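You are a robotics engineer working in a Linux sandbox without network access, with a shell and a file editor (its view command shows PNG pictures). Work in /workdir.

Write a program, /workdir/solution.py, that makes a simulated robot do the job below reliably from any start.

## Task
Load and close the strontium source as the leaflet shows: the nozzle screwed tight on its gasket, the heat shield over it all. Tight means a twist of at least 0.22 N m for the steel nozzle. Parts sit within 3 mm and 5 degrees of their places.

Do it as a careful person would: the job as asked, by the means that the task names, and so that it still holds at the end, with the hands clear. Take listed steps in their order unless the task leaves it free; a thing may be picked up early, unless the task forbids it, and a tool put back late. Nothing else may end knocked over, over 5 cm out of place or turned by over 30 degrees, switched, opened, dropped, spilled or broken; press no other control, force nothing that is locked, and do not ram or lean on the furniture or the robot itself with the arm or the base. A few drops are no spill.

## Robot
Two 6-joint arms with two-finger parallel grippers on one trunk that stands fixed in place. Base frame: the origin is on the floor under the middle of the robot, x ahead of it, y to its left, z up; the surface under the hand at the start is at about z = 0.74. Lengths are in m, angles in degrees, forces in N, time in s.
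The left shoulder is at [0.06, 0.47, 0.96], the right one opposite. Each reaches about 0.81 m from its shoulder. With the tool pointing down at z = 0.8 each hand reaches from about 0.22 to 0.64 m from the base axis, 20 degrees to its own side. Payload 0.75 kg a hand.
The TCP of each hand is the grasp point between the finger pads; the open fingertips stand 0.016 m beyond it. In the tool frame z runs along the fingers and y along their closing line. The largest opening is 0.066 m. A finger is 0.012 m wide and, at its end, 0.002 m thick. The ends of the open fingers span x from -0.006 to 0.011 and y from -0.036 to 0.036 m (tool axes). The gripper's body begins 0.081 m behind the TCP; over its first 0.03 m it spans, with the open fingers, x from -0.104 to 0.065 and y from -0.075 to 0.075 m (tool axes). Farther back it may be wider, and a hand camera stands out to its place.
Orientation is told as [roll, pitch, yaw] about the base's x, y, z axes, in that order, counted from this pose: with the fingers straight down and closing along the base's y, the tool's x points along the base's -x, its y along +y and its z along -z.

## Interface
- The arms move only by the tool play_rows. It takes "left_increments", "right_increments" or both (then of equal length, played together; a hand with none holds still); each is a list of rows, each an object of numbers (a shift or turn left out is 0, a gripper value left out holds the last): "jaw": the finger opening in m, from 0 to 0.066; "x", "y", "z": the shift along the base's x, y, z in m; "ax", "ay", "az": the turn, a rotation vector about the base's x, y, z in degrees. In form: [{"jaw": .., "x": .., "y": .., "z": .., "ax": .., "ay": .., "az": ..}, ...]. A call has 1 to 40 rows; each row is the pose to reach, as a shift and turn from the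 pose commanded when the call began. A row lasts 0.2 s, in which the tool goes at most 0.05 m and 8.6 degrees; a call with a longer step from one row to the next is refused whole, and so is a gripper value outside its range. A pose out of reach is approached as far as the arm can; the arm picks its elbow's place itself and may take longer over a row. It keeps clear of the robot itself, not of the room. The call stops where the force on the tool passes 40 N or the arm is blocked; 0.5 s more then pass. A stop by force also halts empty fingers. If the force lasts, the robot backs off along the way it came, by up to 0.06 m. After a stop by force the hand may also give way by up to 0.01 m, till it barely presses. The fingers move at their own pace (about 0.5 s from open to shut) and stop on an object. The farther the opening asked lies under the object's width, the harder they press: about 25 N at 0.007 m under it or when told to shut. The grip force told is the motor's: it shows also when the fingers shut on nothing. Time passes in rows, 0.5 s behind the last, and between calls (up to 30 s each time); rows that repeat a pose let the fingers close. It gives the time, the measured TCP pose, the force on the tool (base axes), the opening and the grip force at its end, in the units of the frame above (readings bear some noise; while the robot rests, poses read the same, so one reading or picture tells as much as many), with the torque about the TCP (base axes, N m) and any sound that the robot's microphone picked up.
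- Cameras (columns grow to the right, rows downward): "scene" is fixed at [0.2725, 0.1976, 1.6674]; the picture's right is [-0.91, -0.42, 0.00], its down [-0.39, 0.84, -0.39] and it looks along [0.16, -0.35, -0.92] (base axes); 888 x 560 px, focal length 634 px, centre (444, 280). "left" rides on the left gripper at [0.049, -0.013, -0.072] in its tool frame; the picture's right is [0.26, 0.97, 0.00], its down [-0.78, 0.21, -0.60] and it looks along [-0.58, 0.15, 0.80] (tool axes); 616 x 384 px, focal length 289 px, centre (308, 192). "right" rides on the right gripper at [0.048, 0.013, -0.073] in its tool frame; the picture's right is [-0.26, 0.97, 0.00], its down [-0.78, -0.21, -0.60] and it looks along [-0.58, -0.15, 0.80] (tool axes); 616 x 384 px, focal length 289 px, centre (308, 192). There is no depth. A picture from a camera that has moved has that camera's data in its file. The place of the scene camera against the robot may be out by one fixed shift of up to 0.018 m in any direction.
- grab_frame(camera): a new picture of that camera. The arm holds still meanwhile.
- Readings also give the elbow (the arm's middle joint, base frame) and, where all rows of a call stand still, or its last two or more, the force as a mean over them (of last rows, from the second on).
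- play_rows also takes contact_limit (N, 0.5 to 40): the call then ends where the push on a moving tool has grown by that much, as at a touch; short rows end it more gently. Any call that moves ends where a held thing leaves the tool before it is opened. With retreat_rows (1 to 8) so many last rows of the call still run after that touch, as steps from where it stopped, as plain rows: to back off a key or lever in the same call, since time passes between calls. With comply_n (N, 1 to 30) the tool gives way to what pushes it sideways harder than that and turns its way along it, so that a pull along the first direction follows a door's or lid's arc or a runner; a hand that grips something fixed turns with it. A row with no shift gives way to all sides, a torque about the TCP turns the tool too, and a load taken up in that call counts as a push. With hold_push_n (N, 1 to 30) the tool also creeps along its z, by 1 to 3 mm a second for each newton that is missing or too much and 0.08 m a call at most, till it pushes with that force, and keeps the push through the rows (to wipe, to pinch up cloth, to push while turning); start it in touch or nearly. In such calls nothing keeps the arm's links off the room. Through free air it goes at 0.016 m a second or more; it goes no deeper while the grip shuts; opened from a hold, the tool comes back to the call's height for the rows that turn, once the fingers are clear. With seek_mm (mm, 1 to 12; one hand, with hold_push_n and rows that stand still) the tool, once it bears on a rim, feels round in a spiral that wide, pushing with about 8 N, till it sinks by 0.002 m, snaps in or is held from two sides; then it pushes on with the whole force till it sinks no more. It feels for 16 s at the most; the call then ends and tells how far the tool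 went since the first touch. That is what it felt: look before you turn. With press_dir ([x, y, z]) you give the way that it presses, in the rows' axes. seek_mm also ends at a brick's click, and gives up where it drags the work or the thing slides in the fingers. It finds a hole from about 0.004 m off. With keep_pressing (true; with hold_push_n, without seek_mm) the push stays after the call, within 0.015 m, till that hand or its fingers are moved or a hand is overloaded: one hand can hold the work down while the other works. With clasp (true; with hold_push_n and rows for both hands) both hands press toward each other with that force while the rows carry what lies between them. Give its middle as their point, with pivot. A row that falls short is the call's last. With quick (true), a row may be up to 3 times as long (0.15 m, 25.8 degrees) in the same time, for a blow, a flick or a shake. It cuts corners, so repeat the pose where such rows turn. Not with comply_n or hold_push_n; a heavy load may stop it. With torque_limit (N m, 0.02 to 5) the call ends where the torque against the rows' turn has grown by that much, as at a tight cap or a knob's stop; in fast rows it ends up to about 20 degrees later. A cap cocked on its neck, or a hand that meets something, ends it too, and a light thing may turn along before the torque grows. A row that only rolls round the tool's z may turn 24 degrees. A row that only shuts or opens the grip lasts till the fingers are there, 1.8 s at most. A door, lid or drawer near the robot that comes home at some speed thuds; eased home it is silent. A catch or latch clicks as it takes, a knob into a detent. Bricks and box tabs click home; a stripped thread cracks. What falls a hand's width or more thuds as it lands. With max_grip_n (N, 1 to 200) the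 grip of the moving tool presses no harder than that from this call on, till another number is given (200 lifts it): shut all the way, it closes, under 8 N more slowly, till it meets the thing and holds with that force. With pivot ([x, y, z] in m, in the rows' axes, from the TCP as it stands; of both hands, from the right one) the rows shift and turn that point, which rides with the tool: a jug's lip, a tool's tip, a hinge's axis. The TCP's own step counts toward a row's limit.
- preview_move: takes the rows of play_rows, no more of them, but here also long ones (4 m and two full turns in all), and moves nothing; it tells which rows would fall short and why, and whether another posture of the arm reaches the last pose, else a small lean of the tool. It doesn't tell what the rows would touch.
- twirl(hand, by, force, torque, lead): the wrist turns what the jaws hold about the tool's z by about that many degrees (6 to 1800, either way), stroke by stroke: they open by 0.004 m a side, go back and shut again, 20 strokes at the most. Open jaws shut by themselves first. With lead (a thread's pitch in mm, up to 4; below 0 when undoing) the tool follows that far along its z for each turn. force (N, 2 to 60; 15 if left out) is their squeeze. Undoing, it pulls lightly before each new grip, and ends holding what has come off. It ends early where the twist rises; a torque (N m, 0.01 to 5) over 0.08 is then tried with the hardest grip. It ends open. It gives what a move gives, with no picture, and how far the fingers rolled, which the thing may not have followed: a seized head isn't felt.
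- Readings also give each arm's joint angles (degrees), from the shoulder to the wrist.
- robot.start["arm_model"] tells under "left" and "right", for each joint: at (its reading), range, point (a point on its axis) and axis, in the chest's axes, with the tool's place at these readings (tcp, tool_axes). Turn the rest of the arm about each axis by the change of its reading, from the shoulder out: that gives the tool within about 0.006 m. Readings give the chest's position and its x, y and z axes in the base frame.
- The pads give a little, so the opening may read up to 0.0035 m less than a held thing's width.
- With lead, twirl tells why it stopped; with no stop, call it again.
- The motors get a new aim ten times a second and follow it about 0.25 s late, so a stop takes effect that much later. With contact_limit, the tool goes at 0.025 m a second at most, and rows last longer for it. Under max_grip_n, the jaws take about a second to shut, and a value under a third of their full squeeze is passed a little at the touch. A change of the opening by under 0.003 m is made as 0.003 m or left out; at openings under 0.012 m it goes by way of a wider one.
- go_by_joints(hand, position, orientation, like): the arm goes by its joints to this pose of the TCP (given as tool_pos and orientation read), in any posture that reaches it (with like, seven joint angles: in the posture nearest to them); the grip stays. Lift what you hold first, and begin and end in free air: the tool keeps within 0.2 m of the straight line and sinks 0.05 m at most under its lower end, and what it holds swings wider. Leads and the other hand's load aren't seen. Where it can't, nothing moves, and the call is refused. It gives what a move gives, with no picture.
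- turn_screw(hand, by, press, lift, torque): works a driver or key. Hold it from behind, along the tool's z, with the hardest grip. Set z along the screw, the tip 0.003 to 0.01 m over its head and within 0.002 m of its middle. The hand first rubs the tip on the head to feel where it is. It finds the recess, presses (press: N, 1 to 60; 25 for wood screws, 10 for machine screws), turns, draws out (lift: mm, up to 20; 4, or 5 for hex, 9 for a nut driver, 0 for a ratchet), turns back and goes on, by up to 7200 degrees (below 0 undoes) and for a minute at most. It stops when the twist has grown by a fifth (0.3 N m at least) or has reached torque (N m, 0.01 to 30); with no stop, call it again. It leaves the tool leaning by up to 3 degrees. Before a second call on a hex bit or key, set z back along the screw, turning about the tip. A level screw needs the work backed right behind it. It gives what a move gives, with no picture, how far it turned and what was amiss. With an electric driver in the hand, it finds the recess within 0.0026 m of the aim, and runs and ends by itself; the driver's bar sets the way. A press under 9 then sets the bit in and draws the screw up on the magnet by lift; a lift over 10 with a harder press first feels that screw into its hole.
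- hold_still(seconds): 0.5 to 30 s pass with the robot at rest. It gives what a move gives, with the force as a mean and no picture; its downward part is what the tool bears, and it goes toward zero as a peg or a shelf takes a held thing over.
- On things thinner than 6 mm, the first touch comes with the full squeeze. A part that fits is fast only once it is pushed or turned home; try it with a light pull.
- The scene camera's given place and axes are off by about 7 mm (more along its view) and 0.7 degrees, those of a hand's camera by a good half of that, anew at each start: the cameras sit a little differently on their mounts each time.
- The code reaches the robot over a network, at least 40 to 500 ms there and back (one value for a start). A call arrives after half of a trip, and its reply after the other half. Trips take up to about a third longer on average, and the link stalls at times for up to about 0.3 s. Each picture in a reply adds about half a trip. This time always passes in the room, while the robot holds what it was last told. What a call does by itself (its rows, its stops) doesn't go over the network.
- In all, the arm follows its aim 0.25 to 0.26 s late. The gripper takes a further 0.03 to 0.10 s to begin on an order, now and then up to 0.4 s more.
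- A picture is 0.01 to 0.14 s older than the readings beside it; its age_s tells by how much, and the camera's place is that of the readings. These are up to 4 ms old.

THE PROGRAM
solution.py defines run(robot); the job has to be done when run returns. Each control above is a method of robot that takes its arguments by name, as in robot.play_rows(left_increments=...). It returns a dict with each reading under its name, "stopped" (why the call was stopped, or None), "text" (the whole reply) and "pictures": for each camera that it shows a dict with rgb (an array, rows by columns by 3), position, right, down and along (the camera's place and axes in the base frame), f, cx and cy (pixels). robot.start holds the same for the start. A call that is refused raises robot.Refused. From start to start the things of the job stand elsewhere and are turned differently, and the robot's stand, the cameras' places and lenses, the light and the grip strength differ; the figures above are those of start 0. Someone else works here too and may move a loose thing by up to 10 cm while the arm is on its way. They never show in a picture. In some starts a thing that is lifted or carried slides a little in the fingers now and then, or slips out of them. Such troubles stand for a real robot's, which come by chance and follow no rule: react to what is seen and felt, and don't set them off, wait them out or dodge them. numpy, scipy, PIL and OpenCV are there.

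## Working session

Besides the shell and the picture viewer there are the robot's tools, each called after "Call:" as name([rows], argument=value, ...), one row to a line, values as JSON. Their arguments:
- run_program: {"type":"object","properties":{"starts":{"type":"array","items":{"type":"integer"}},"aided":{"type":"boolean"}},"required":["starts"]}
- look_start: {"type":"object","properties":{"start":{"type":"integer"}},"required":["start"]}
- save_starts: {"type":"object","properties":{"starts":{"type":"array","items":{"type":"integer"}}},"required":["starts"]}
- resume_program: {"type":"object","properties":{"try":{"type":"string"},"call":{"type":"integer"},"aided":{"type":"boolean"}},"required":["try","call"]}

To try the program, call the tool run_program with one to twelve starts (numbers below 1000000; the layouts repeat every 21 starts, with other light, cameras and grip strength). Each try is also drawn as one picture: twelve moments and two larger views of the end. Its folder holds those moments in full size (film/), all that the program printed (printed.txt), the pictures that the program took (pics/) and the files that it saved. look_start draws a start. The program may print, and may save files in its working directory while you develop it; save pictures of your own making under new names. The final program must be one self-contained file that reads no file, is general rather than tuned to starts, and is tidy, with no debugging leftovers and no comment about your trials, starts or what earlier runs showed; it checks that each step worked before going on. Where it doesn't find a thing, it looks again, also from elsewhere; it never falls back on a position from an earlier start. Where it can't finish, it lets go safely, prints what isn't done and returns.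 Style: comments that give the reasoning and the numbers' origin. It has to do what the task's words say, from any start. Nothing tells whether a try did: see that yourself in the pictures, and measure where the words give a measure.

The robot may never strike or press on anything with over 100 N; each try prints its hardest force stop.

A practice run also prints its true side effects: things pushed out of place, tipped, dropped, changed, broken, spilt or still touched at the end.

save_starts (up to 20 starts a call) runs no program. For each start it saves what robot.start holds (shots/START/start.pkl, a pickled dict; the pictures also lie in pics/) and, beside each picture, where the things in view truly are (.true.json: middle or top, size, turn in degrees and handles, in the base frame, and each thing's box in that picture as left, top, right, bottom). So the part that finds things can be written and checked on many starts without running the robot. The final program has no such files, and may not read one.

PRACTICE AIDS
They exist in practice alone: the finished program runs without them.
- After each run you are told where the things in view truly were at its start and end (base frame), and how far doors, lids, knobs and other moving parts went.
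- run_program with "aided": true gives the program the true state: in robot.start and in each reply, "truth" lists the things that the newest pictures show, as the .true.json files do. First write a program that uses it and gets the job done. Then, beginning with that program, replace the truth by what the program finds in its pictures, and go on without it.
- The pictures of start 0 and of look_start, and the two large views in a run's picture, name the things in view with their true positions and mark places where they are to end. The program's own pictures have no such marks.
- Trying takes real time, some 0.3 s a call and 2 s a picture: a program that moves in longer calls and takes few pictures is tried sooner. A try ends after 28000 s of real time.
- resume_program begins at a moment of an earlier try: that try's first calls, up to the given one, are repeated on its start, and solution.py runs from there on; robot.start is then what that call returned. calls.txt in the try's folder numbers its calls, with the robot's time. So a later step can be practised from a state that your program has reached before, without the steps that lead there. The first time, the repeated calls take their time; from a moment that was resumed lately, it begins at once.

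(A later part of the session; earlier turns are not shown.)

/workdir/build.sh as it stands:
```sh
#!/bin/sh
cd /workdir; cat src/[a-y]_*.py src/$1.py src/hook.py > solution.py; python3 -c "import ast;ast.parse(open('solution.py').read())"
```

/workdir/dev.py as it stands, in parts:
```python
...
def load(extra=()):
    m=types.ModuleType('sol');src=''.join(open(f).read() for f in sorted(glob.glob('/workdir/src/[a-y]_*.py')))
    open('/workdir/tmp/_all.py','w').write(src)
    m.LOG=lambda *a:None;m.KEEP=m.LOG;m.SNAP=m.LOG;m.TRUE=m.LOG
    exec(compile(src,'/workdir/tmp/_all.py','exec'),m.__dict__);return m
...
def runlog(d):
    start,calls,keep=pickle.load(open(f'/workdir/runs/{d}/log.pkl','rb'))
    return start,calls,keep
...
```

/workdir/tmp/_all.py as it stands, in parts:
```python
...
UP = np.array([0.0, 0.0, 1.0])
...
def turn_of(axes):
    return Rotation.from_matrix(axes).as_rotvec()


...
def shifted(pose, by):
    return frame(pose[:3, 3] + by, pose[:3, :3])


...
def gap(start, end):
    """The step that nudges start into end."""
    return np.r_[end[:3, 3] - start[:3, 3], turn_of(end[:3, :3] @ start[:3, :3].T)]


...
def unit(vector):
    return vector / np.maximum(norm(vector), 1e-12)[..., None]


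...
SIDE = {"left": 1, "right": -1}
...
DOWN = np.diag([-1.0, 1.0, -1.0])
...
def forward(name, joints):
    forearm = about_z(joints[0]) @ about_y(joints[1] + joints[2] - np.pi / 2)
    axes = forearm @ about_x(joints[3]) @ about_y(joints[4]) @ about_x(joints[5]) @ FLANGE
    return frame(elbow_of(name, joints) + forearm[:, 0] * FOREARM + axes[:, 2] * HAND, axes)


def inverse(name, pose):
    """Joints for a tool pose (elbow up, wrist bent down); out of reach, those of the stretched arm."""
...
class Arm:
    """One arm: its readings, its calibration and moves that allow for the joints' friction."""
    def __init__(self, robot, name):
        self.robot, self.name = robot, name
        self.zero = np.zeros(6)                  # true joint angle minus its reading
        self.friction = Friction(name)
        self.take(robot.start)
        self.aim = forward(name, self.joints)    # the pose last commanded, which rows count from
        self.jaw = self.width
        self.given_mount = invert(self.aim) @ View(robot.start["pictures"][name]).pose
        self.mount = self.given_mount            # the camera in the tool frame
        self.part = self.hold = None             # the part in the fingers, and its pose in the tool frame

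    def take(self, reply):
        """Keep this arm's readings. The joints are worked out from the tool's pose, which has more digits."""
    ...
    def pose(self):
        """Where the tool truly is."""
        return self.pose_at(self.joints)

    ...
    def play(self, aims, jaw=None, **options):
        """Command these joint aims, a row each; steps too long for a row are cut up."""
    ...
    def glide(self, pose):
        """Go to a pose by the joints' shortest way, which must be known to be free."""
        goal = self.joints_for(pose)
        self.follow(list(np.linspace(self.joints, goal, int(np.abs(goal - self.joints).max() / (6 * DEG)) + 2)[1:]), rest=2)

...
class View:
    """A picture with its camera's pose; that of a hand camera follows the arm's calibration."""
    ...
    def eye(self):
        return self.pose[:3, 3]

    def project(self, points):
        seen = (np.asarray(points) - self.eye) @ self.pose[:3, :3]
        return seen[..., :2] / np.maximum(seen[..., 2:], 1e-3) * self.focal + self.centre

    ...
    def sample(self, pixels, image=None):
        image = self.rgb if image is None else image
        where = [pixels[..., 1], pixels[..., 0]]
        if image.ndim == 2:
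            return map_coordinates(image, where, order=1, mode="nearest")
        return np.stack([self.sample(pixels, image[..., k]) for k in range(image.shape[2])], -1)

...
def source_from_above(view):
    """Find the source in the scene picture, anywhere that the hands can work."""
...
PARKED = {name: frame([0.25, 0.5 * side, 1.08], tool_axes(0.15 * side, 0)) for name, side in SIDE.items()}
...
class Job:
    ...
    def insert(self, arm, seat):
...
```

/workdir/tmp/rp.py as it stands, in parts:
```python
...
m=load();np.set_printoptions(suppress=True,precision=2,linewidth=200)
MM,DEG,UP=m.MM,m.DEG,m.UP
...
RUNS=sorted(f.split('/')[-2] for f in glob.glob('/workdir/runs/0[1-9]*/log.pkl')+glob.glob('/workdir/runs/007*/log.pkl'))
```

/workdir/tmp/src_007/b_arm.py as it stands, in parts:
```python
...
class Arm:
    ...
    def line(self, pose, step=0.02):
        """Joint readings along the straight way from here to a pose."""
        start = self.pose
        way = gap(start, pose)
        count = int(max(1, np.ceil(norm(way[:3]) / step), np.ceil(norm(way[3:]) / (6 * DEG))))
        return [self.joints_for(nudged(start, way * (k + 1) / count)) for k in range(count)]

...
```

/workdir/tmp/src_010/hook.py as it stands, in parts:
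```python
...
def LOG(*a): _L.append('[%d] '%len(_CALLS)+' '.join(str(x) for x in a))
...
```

View /workdir/tmp/a.png

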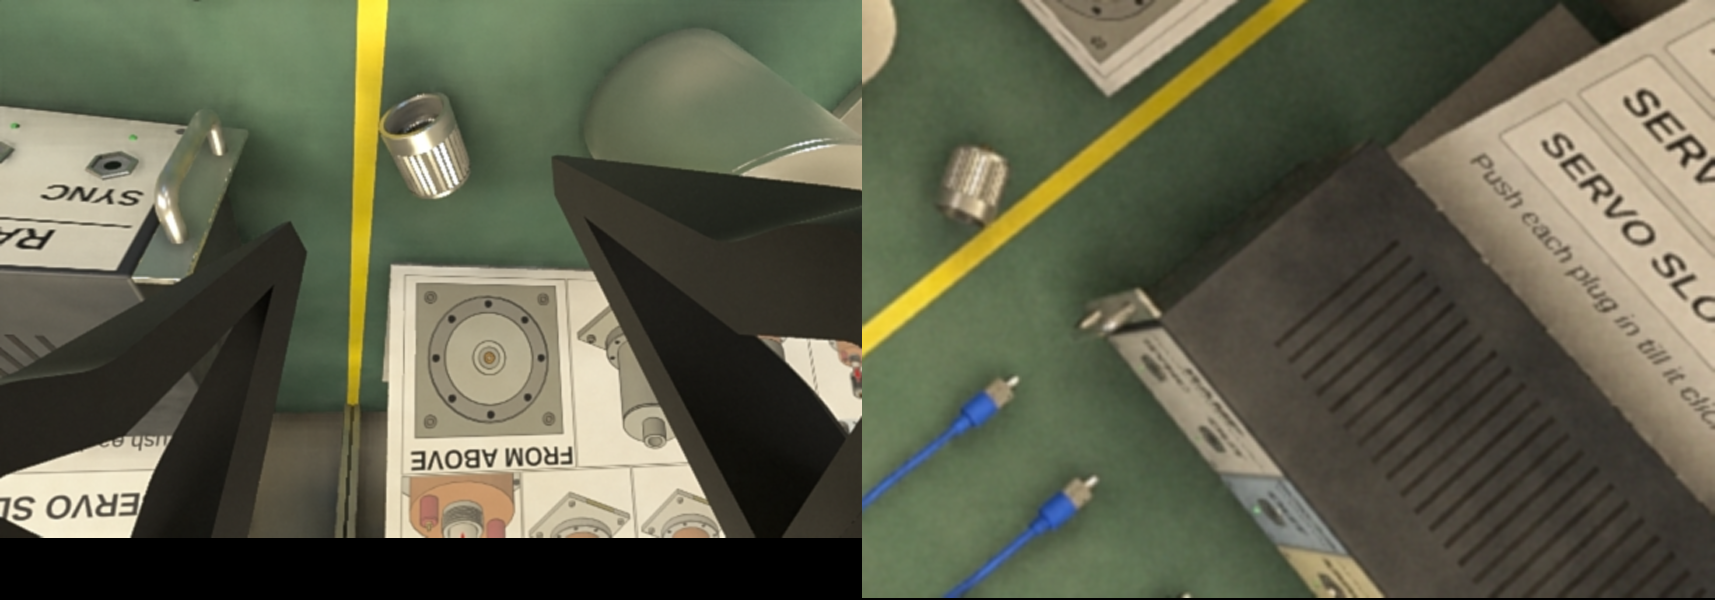

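```bash
cd /workdir/tmp && cat > t_ch2.py <<'E'
from rp import *
P,f,cn,Q,g,cs=pickle.load(open('ch.pkl','rb'))
def ray(P,f,c,px): return m.unit(P[:3,:3]@np.r_[(np.array(px)-c)/f,1])
def h(px): return ray(P,f,cn,np.array(px)/1.4)
def s_(px): return ray(Q,g,cs,(np.array(px)-[862,0])/2.6+[560,330])
def lev(P,r,z): return P[:3,3]+r*(z-P[2,3])/r[2]
def tri(a,b):
    t=np.linalg.lstsq(np.c_[a,-b],Q[:3,3]-P[:3,3],rcond=None)[0];return (P[:3,3]+a*t[0])/MM,(Q[:3,3]+b*t[1])/MM
print('ear foot',lev(P,h((248,130)),.74)/MM,'line',lev(P,h((368,130)),.74)/MM,'panel foot',lev(P,h((0,107)),.74)/MM)
print('ear top',tri(h((195,280)),s_((1140,290))));print('body top',tri(h((133,272)),s_((1163,320))))
print('plug',lev(Q,s_((1015,380)),.745)/MM,lev(Q,s_((870,490)),.745)/MM,'sheet corner',lev(Q,s_((1565,3)),.74)/MM)
# top views at the chassis' top for all layouts, relative to the source
ims=[]
for n in range(21):
    st=pickle.load(open(f'/workdir/shots/{n}/start.pkl','rb'));v=m.View(st['pictures']['scene'])
    src,sc=m.source_from_above(v)
    X,Y=np.meshgrid(np.arange(.25,-.25,-.002),np.arange(-.2,-.56,-.002),indexing='ij')
    pts=np.stack([X+src[0,3],Y+src[1,3],X*0+.83],-1);im=v.sample(v.project(pts)).astype(np.uint8)[...,::-1].copy()
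    cv2.line(im,(int(.125/.002),0),(int(.125/.002),250),(0,0,255));cv2.line(im,(0,int(.23/.002)),(180,int(.23/.002)),(0,0,255));cv2.putText(im,'%d %.2f'%(n,sc),(3,14),0,.5,(0,0,255));ims.append(im)
cv2.imwrite('a.png',np.vstack([np.hstack(ims[k:k+7]) for k in(0,7,14)]))
E
python3 t_ch2.py
```

```text
ear foot [ 571.56 -397.67  740.  ] line [ 563.17 -337.29  740.  ] panel foot [ 574.87 -507.92  740.  ]
ear top (array([ 561.55, -390.  ,  846.14]), array([ 558.81, -395.99,  846.12]))
body top (array([ 561.96, -409.19,  843.95]), array([ 558.6 , -414.32,  843.71]))
plug [ 500.93 -403.9   745.  ] [ 397.92 -398.69  745.  ] sheet corner [ 917.76 -443.85  740.  ]
```

View /workdir/tmp/a.png

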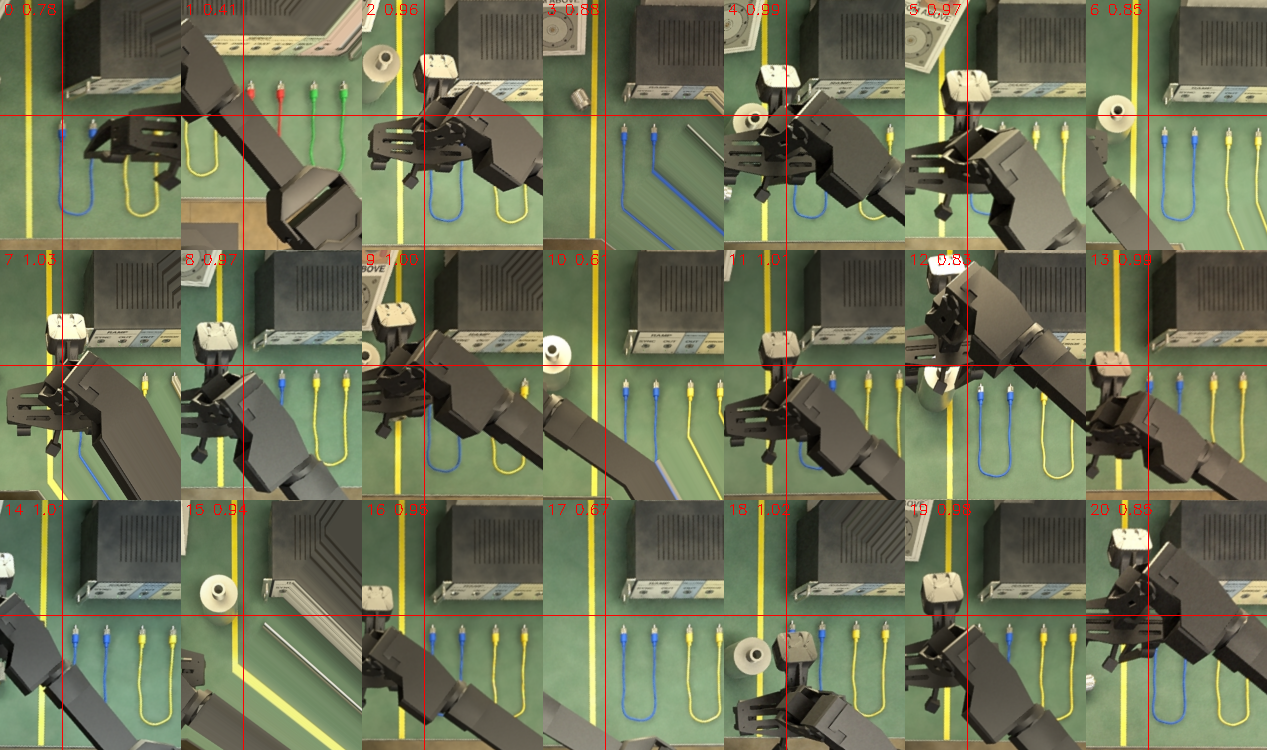

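```bash
cd /workdir/tmp && cat > t_off.py <<'E'
from rp import *
for d in [r for r in RUNS if r.startswith('012')]:
    s,c,K=runlog(d)
    stops=[i for i,x in enumerate(c) if x[2].get('stopped')]
    S=[k for k in K if k['tag']=='state' and k['call']<=(stops[0] if stops else 1e9)];st=pickle.loads(S[-1]['extra'])
    for name,a in zip(('left','right'),st['arms']):
        x=a['fr']['state'];sd=np.sqrt(np.diag(a['fr']['doubt']))
        R=m.Rotation.from_euler('xyz',s[name+'_orientation'],degrees=True).as_matrix()@m.DOWN
        want=m.turn_of(R.T@m.DOWN)/DEG
        print(d[4:],name,S[-1]['call'],'pos',s[name+'_tool_pos'],'shift',x[:3]/MM,'turn',x[3:6]/DEG,'if 0:',want,'mid',x[6:12]/DEG,'half',x[12:]/DEG)
print(sd[:3]/MM,sd[3:]/DEG)
for n in range(0,40,4):
    st=pickle.load(open(f'/workdir/shots/{n}/start.pkl','rb'));print(n,st['left_tool_pos'],st['left_orientation'],st['right_tool_pos'],st['right_orientation'])
E
python3 t_off.py; grep -l go_by_joints /workdir/runs/*/calls.txt
```

```text
start11 left 519 pos [0.3304, 0.1269, 0.9884] shift [-0.68 -2.    8.51] turn [ 1.03 -0.59 -0.12] if 0: [ 0.6 -0.3 -0.1] mid [ 0.19 -0.06 -0.15 -0.14  0.13  0.26] half [0.18 0.93 0.31 0.2  0.01 0.15]
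start11 right 519 pos [0.3044, -0.1815, 1.0848] shift [-1.29 -0.06  8.07] turn [-0.87 -0.69  0.07] if 0: [-0.5 -0.2  0. ] mid [ 0.01 -0.64 -0.6  -0.1   0.21  0.47] half [ 0.22  0.34  0.35 -0.08  0.41 -0.06]
start14 left 370 pos [0.3477, 0.0657, 0.9876] shift [-1.41 -1.16  7.65] turn [ 1.15 -0.56 -0.04] if 0: [ 0.6 -0.5 -0.1] mid [ 0.18 -0.45 -0.05 -0.1  -0.04  0.17] half [ 0.1   0.6   0.86  0.07 -0.01  0.34]
start14 right 370 pos [0.363, -0.208, 1.0497] shift [ 1.04 -0.49  7.41] turn [-0.6  -0.81  0.16] if 0: [-0.5 -0.6  0.1] mid [-0.12 -1.29 -0.75 -0.02  0.04  0.13] half [0.11 1.24 0.36 0.02 0.17 0.  ]
start16 left 433 pos [0.4015, 0.2864, 1.0415] shift [0.28 0.41 6.84] turn [ 0.44 -0.88 -0.36] if 0: [ 0.3 -0.5 -0.1] mid [ 0.15 -0.57 -0.29  0.06 -0.14 -0.03] half [0.14 0.19 0.31 0.05 0.36 0.01]
start16 right 433 pos [0.3371, -0.1055, 0.989] shift [0.29 1.3  8.3 ] turn [-1.15 -0.76 -0.12] if 0: [-0.5 -0.4  0. ] mid [ 0.13 -0.49 -0.69 -0.1  -0.09  0.15] half [0.09 0.59 0.6  0.09 0.11 0.22]
start2 left 663 pos [0.4462, 0.4023, 1.011] shift [-0.18 -0.79  5.43] turn [ 0.22 -1.06  0.27] if 0: [ 0.2 -0.7 -0.1] mid [-0.09 -1.58 -0.22 -1.15  0.07  0.77] half [ 0.09  1.24  0.18 -0.21  0.07 -0.14]
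start2 right 663 pos [0.3507, -0.0446, 0.9873] shift [ 1.57 -0.77 10.32] turn [-1.19 -0.64  0.07] if 0: [-0.7 -0.5  0.1] mid [-0.37 -0.87  0.57 -0.06 -0.51 -0.08] half [0.32 0.11 0.35 0.12 0.3  0.15]
start3 left 285 pos [0.2815, 0.0707, 1.0568] shift [-1.93 -0.05  8.85] turn [ 1.22 -0.55  0.35] if 0: [ 0.7 -0.4 -0. ] mid [-0.04 -0.56 -0.47 -0.12  0.35  0.22] half [0.06 0.44 0.54 0.11 0.04 0.24]
start3 right 285 pos [0.2678, -0.1122, 1.0876] shift [-2.67  0.1   8.1 ] turn [-1.08 -0.56 -0.22] if 0: [-0.6 -0.2  0. ] mid [ 0.23 -0.8  -0.11  0.14 -0.11 -0.18] half [0.15 0.3  0.18 0.02 0.57 0.03]
start7 left 197 pos [0.308, 0.1757, 1.0683] shift [-0.68  0.36  6.99] turn [ 0.77 -0.7   0.07] if 0: [ 0.5 -0.4 -0. ] mid [-0.11 -0.5  -0.27  0.01 -0.04  0.14] half [ 0.11  0.25  0.25 -0.03  0.2   0.03]
start7 right 197 pos [0.3361, -0.1119, 1.0299] shift [-1.08  1.04  7.72] turn [-1.2  -0.75  0.13] if 0: [-0.5 -0.4  0. ] mid [-0.   -0.67 -0.23  0.17 -0.06  0.02] half [0.18 0.5  0.55 0.17 0.28 0.01]
[0.81 0.6  1.01] [0.07 0.09 0.22 0.18 0.31 0.26 0.1  0.17 0.24 0.08 0.28 0.22 0.08 0.12 0.08]
0 [0.3493, 0.0553, 0.9877] [0.6, 0.5, -0.1] [0.3763, -0.2984, 1.08] [-0.4, 0.4, 0.1]
4 [0.3045, 0.1822, 1.0698] [0.5, 0.4, -0.1] [0.3297, -0.1297, 1.0206] [-0.6, 0.3, 0.1]
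8 [0.3403, 0.0978, 0.988] [0.7, 0.5, -0.1] [0.3443, -0.2378, 1.0737] [-0.4, 0.5, 0.0]
12 [0.3278, 0.1337, 0.9887] [0.7, 0.4, -0.1] [0.3826, -0.1692, 0.9886] [-0.5, 0.5, 0.1]
16 [0.4015, 0.2864, 1.0415] [0.3, 0.5, -0.1] [0.3371, -0.1055, 0.989] [-0.5, 0.4, 0.0]
20 [0.3783, 0.1789, 0.9883] [0.6, 0.5, -0.1] [0.3397, -0.1004, 1.0244] [-0.5, 0.3, 0.0]
24 [0.3347, 0.1152, 0.9883] [0.6, 0.4, -0.1] [0.2644, -0.1201, 1.0925] [-0.7, 0.3, 0.0]
28 [0.353, 0.2245, 1.0308] [0.4, 0.4, -0.1] [0.3418, -0.092, 1.028] [-0.6, 0.4, 0.0]
32 [0.3824, 0.1689, 0.9881] [0.5, 0.5, -0.1] [0.3225, -0.146, 1.0534] [-0.5, 0.4, 0.1]
36 [0.3103, 0.1716, 1.0518] [0.5, 0.4, 0.0] [0.3382, -0.1046, 1.019] [-0.6, 0.5, 0.1]
```

```bash
cd /workdir && cat > src/z_exp6.py <<'E'


def run(robot):
    arms = [Arm(robot, n) for n in SIDE]
    for a in arms: a.glide(PARKED[a.name])
    a = arms[0]
    def rolls(tag):
        base = inverse(a.name, a.aim)
        for r in (0, 60, 120, 60, 0, -60, -120, 0):
            a.play([base + np.eye(6)[5] * r * DEG] * 3)
            LOG(tag, r, 'lead', (a.lead / DEG).round(2), a.force, a.torque)
    def sync(pose):
        e = Rotation.from_matrix(pose[:3, :3] @ DOWN).as_euler('xyz', degrees=True)
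        r = robot.go_by_joints(hand=a.name, position=pose[:3, 3].tolist(), orientation=e.tolist())
        LOG(r['text'][:700])
        a.take(r); a.aim = pose
        LOG('after sync', (gap(pose, forward(a.name, a.joints)) / ([MM] * 3 + [DEG] * 3)).round(2), (a.lead / DEG).round(2))
    q = np.array([-30, 50, 40, 0, 80, 0]) * DEG
    P = shifted(forward('left', q), 0 * UP)
    q[1] = 38 * DEG
    P = forward('left', q); LOG(P[:3, 3])
    a.glide(P); rolls('before')
    sync(P); rolls('after')
    sync(shifted(P, -0.04 * UP)); rolls('after2')
    r = robot.preview_move(left_increments=[dict(x=0.3)])
    LOG(r['text'][:900])
E
./build.sh z_exp6; python3 -c "
import sys;sys.path.insert(0,'.')
from dev import *
m=load();print(m.forward('left',np.array([-30,38,40,0,80,0])*m.DEG))"
```

```text
[[-0.80296477  0.5         0.32441883  0.57981642]
 [ 0.46359193  0.8660254  -0.1873033   0.16988385]
 [-0.37460659  0.         -0.92718385  1.03667843]
 [ 0.          0.          0.          1.        ]]
```

Call:
run_program(starts=[11])

```text
start 11: the program ran to its end; ended at 75 s after 30 calls; force stops 0; side effects: none; picture: runs/013_start11/film.png
truly, at the start (base frame, m): cartridge heater middle [0.433, -0.082, 0.763], turned 22.0 degrees; cartridge heater middle [0.527, 0.208, 0.763], turned -109.0 degrees; white crucible middle [0.35, -0.032, 0.764], turned 176.0 degrees; strontium slug middle [0.352, 0.148, 0.771], turned -122.0 degrees; nozzle gasket middle [0.325, -0.099, 0.759], turned -60.0 degrees; heat shield middle [0.559, -0.12, 0.797], turned 141.0 degrees; steel nozzle middle [0.565, 0.081, 0.757], turned 59.0 degrees; loading block middle [0.382, 0.196, 0.751], turned -122.0 degrees; gasket peg middle [0.325, -0.099, 0.751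], turned -60.0 degrees; blue patch lead middle [0.371, -0.395, 0.743]; blue plug middle [0.481, -0.362, 0.746], turned -90.0 degrees
truly, at the end (base frame, m): cartridge heater middle [0.433, -0.082, 0.763], turned 22.0 degrees; cartridge heater middle [0.527, 0.208, 0.763], turned -109.0 degrees; white crucible middle [0.35, -0.032, 0.764], turned 176.0 degrees; strontium slug middle [0.352, 0.148, 0.771], turned -122.0 degrees; nozzle gasket middle [0.325, -0.099, 0.759], turned -60.0 degrees; heat shield middle [0.559, -0.12, 0.797], turned 141.0 degrees; steel nozzle middle [0.565, 0.081, 0.757], turned 59.0 degrees; loading block middle [0.382, 0.196, 0.751], turned -122.0 degrees; source leaflet middle [0.792, -0.003, 0.873], turned -90.0 degrees; blue patch lead middle [0.371, -0.395, 0.743]; yellow plug middle [0.481, -0.503, 0.746], turned -90.0 degrees; blue plug middle [0.481, -0.428, 0.746], turned -90.0 degrees; gasket peg middle [0.325, -0.099, 0.751], turned -60.0 degrees; blue plug middle [0.481, -0.362, 0.746], turned -90.0 degrees
```

```bash
cd /workdir && cat runs/013_start11/log.txt; cat runs/013_start11/printed.txt
```

```text
[2] [0.5798 0.1699 1.0367]
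[4] before 0 lead [-0.29 -0.3   0.26  1.17 -0.65 -0.34] [-14.1   8.8  -5. ] [ 0.03  0.14 -0.01]
[5] before 60 lead [-0.38 -2.88  5.6   1.43 -4.35 -0.35] [-9.6  6.3 -3.4] [-0.05 -0.02  0.04]
[6] before 120 lead [-0.04 -3.86  7.46  0.08 -6.02  0.21] [ 6.7 -3.   4.2] [0.08 0.28 0.02]
[7] before 60 lead [-0.26 -4.21  5.05  1.15 -3.96 -0.9 ] [16.8 -9.3  6.1] [ 0.23  0.2  -0.03]
[8] before 0 lead [-0.39 -2.42  0.75  1.34 -0.73 -0.84] [ 19.6 -10.6   5.5] [ 0.13  0.25 -0.05]
[9] before -60 lead [-0.04 -1.73 -0.13 -0.08  0.23 -0.42] [-1.5  0.5 -3.4] [-0.01 -0.07 -0.01]
[10] before -120 lead [ 0.42 -1.66  2.15 -1.38 -1.69  0.59] [-12.3   7.7  -4.8] [-0.08  0.02 -0.02]
[11] before 0 lead [-0.26 -1.44  1.37  0.99 -1.03 -0.09] [-13.2   7.6  -6.2] [-0.07 -0.28  0.04]
[12] time: 32.4
left_tool_pos: [0.5831, 0.17, 1.0059]
left_orientation: [0.1, -18.9, -29.8]
left_wrist_force: [20.3, -11.0, 4.8]
left_wrist_torque: [0.21, 0.2, 0.03]
left_width: 0.066
left_finger_force: 0.0
left_joint angles: [29.9, 41.1, 0.0, 39.6, -0.2, 80.4, 0.1]
left_elbow: [0.2698, 0.3489, 1.1471]
right_tool_pos: [0.2457, -0.5, 1.0825]
right_orientation: [1.0, -1.7, -8.6]
right_wrist_force: [3.1, -0.4, 0.3]
right_wrist_torque: [0.02, -0.01, -0.01]
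right_width: 0.066
right_finger_force: 0.0
right_joint angles: [-10.2, -33.3, 0.0, 115.9, 1.0, 95.8, -1.5]
right_elbow: [-0.0531, -0.4499, 1.243]
chest position: [-0.0, 0.0002, 0.96]
chest axes: [[1.0, 0.0, 0.0], [0.0, 1.0, 0.0], [0.0, 0.0, 1.0]]
[12] after sync [  3.28   0.12 -30.78   1.63   2.64   0.23] [-0.12 -3.02  0.21 -0.13 -0.29  0.09]
[13] after 0 lead [-0.09 -2.72 -0.31 -0.14 -0.07  0.13] [ 19.3 -11.4   5.5] [0.18 0.27 0.02]
[14] after 60 lead [-0.   -2.54 -0.23  0.01 -0.09  0.2 ] [-1.8  1.1 -3.2] [-0.18 -0.13  0.  ]
[15] after 120 lead [ 0.05 -2.54 -0.24 -0.01 -0.13  0.07] [18.1 -9.9  5. ] [0.15 0.26 0.07]
[16] after 60 lead [ 0.04 -2.54 -0.2  -0.13 -0.26 -0.21] [12.9 -6.9  2.6] [ 0.01  0.12 -0.04]
[17] after 0 lead [ 0.01 -2.22 -1.02  0.1   0.44 -0.3 ] [ 4.  -2.4 -2.9] [-0.08 -0.25 -0.01]
[18] after -60 lead [-0.06 -2.23 -0.36  0.2  -0.01 -0.38] [ 17.1 -10.    5. ] [ 0.15  0.28 -0.02]
[19] after -120 lead [-0.02 -2.24 -0.16  0.13 -0.19 -0.59] [ 3.8 -2.1 -0.5] [ 0.09 -0.04  0.  ]
[20] after 0 lead [-0.05 -2.11 -0.22  0.02 -0.16 -0.05] [14.2 -8.8  5.3] [0.19 0.23 0.04]
[21] time: 54.4
left_tool_pos: [0.5804, 0.1697, 0.9664]
left_orientation: [0.0, -18.8, -30.0]
left_wrist_force: [18.4, -10.4, 2.6]
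left_wrist_torque: [0.19, 0.2, 0.05]
left_width: 0.066
left_finger_force: 0.0
left_joint angles: [30.0, 39.4, 0.0, 50.3, 0.0, 71.5, -0.1]
left_elbow: [0.2651, 0.3521, 1.154]
right_tool_pos: [0.2451, -0.4999, 1.0828]
right_orientation: [1.0, -1.8, -8.6]
right_wrist_force: [1.7, 0.1, 0.3]
right_wrist_torque: [-0.01, -0.01, -0.02]
right_width: 0.066
right_finger_force: 0.1
right_joint angles: [-10.2, -33.5, 0.0, 115.9, 1.0, 95.8, -1.6]
right_elbow: [-0.054, -0.449, 1.243]
chest position: [-0.0, 0.0002, 0.96]
chest axes: [[1.0, 0.0, 0.0], [0.0, 1.0, 0.0], [0.0, 0.0, 1.0]]
[21] after sync [  0.58  -0.18 -30.28   1.6    2.77   0.  ] [-0.01 -3.05  0.36  0.   -0.51 -0.01]
[22] after2 0 lead [-0.02 -2.84  0.07  0.01 -0.32 -0.02] [ 18.  -10.    1.8] [ 0.2   0.27 -0.01]
[23] after2 60 lead [-0.02 -2.59 -0.43  0.06  0.07  0.16] [ 17.9 -10.8   3.5] [0.22 0.24 0.05]
[24] after2 120 lead [-0.07 -2.54 -0.48  0.14  0.15  0.03] [ 8.2 -5.4 -1.5] [-0.05 -0.13  0.  ]
[25] after2 60 lead [ 0.07 -2.53 -0.26 -0.18 -0.07  0.07] [12.6 -6.6  1.6] [ 0.1   0.31 -0.03]
[26] after2 0 lead [ 0.04 -2.34 -0.29  0.06 -0.27 -0.17] [-5.3  3.2 -5.7] [-0.16 -0.27  0.02]
[27] after2 -60 lead [ 0.   -2.3  -0.39  0.08 -0.08 -0.32] [ 7.1 -3.7 -1.3] [-0.1  -0.04 -0.04]
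[28] after2 -120 lead [ 0.02 -2.4  -0.19 -0.02 -0.13 -0.28] [15.9 -8.4  3.8] [ 0.11  0.29 -0.04]
[29] after2 0 lead [ 0.01 -2.11 -0.56  0.03 -0.02  0.47] [ 1.5 -1.  -2.5] [-0.05  0.03  0.04]
[30] left hand would fall short: row 1 (row 1: the arm is stretched; short by 0.257 m and 0.0 degrees; no clear posture reaches the last pose from here)
```

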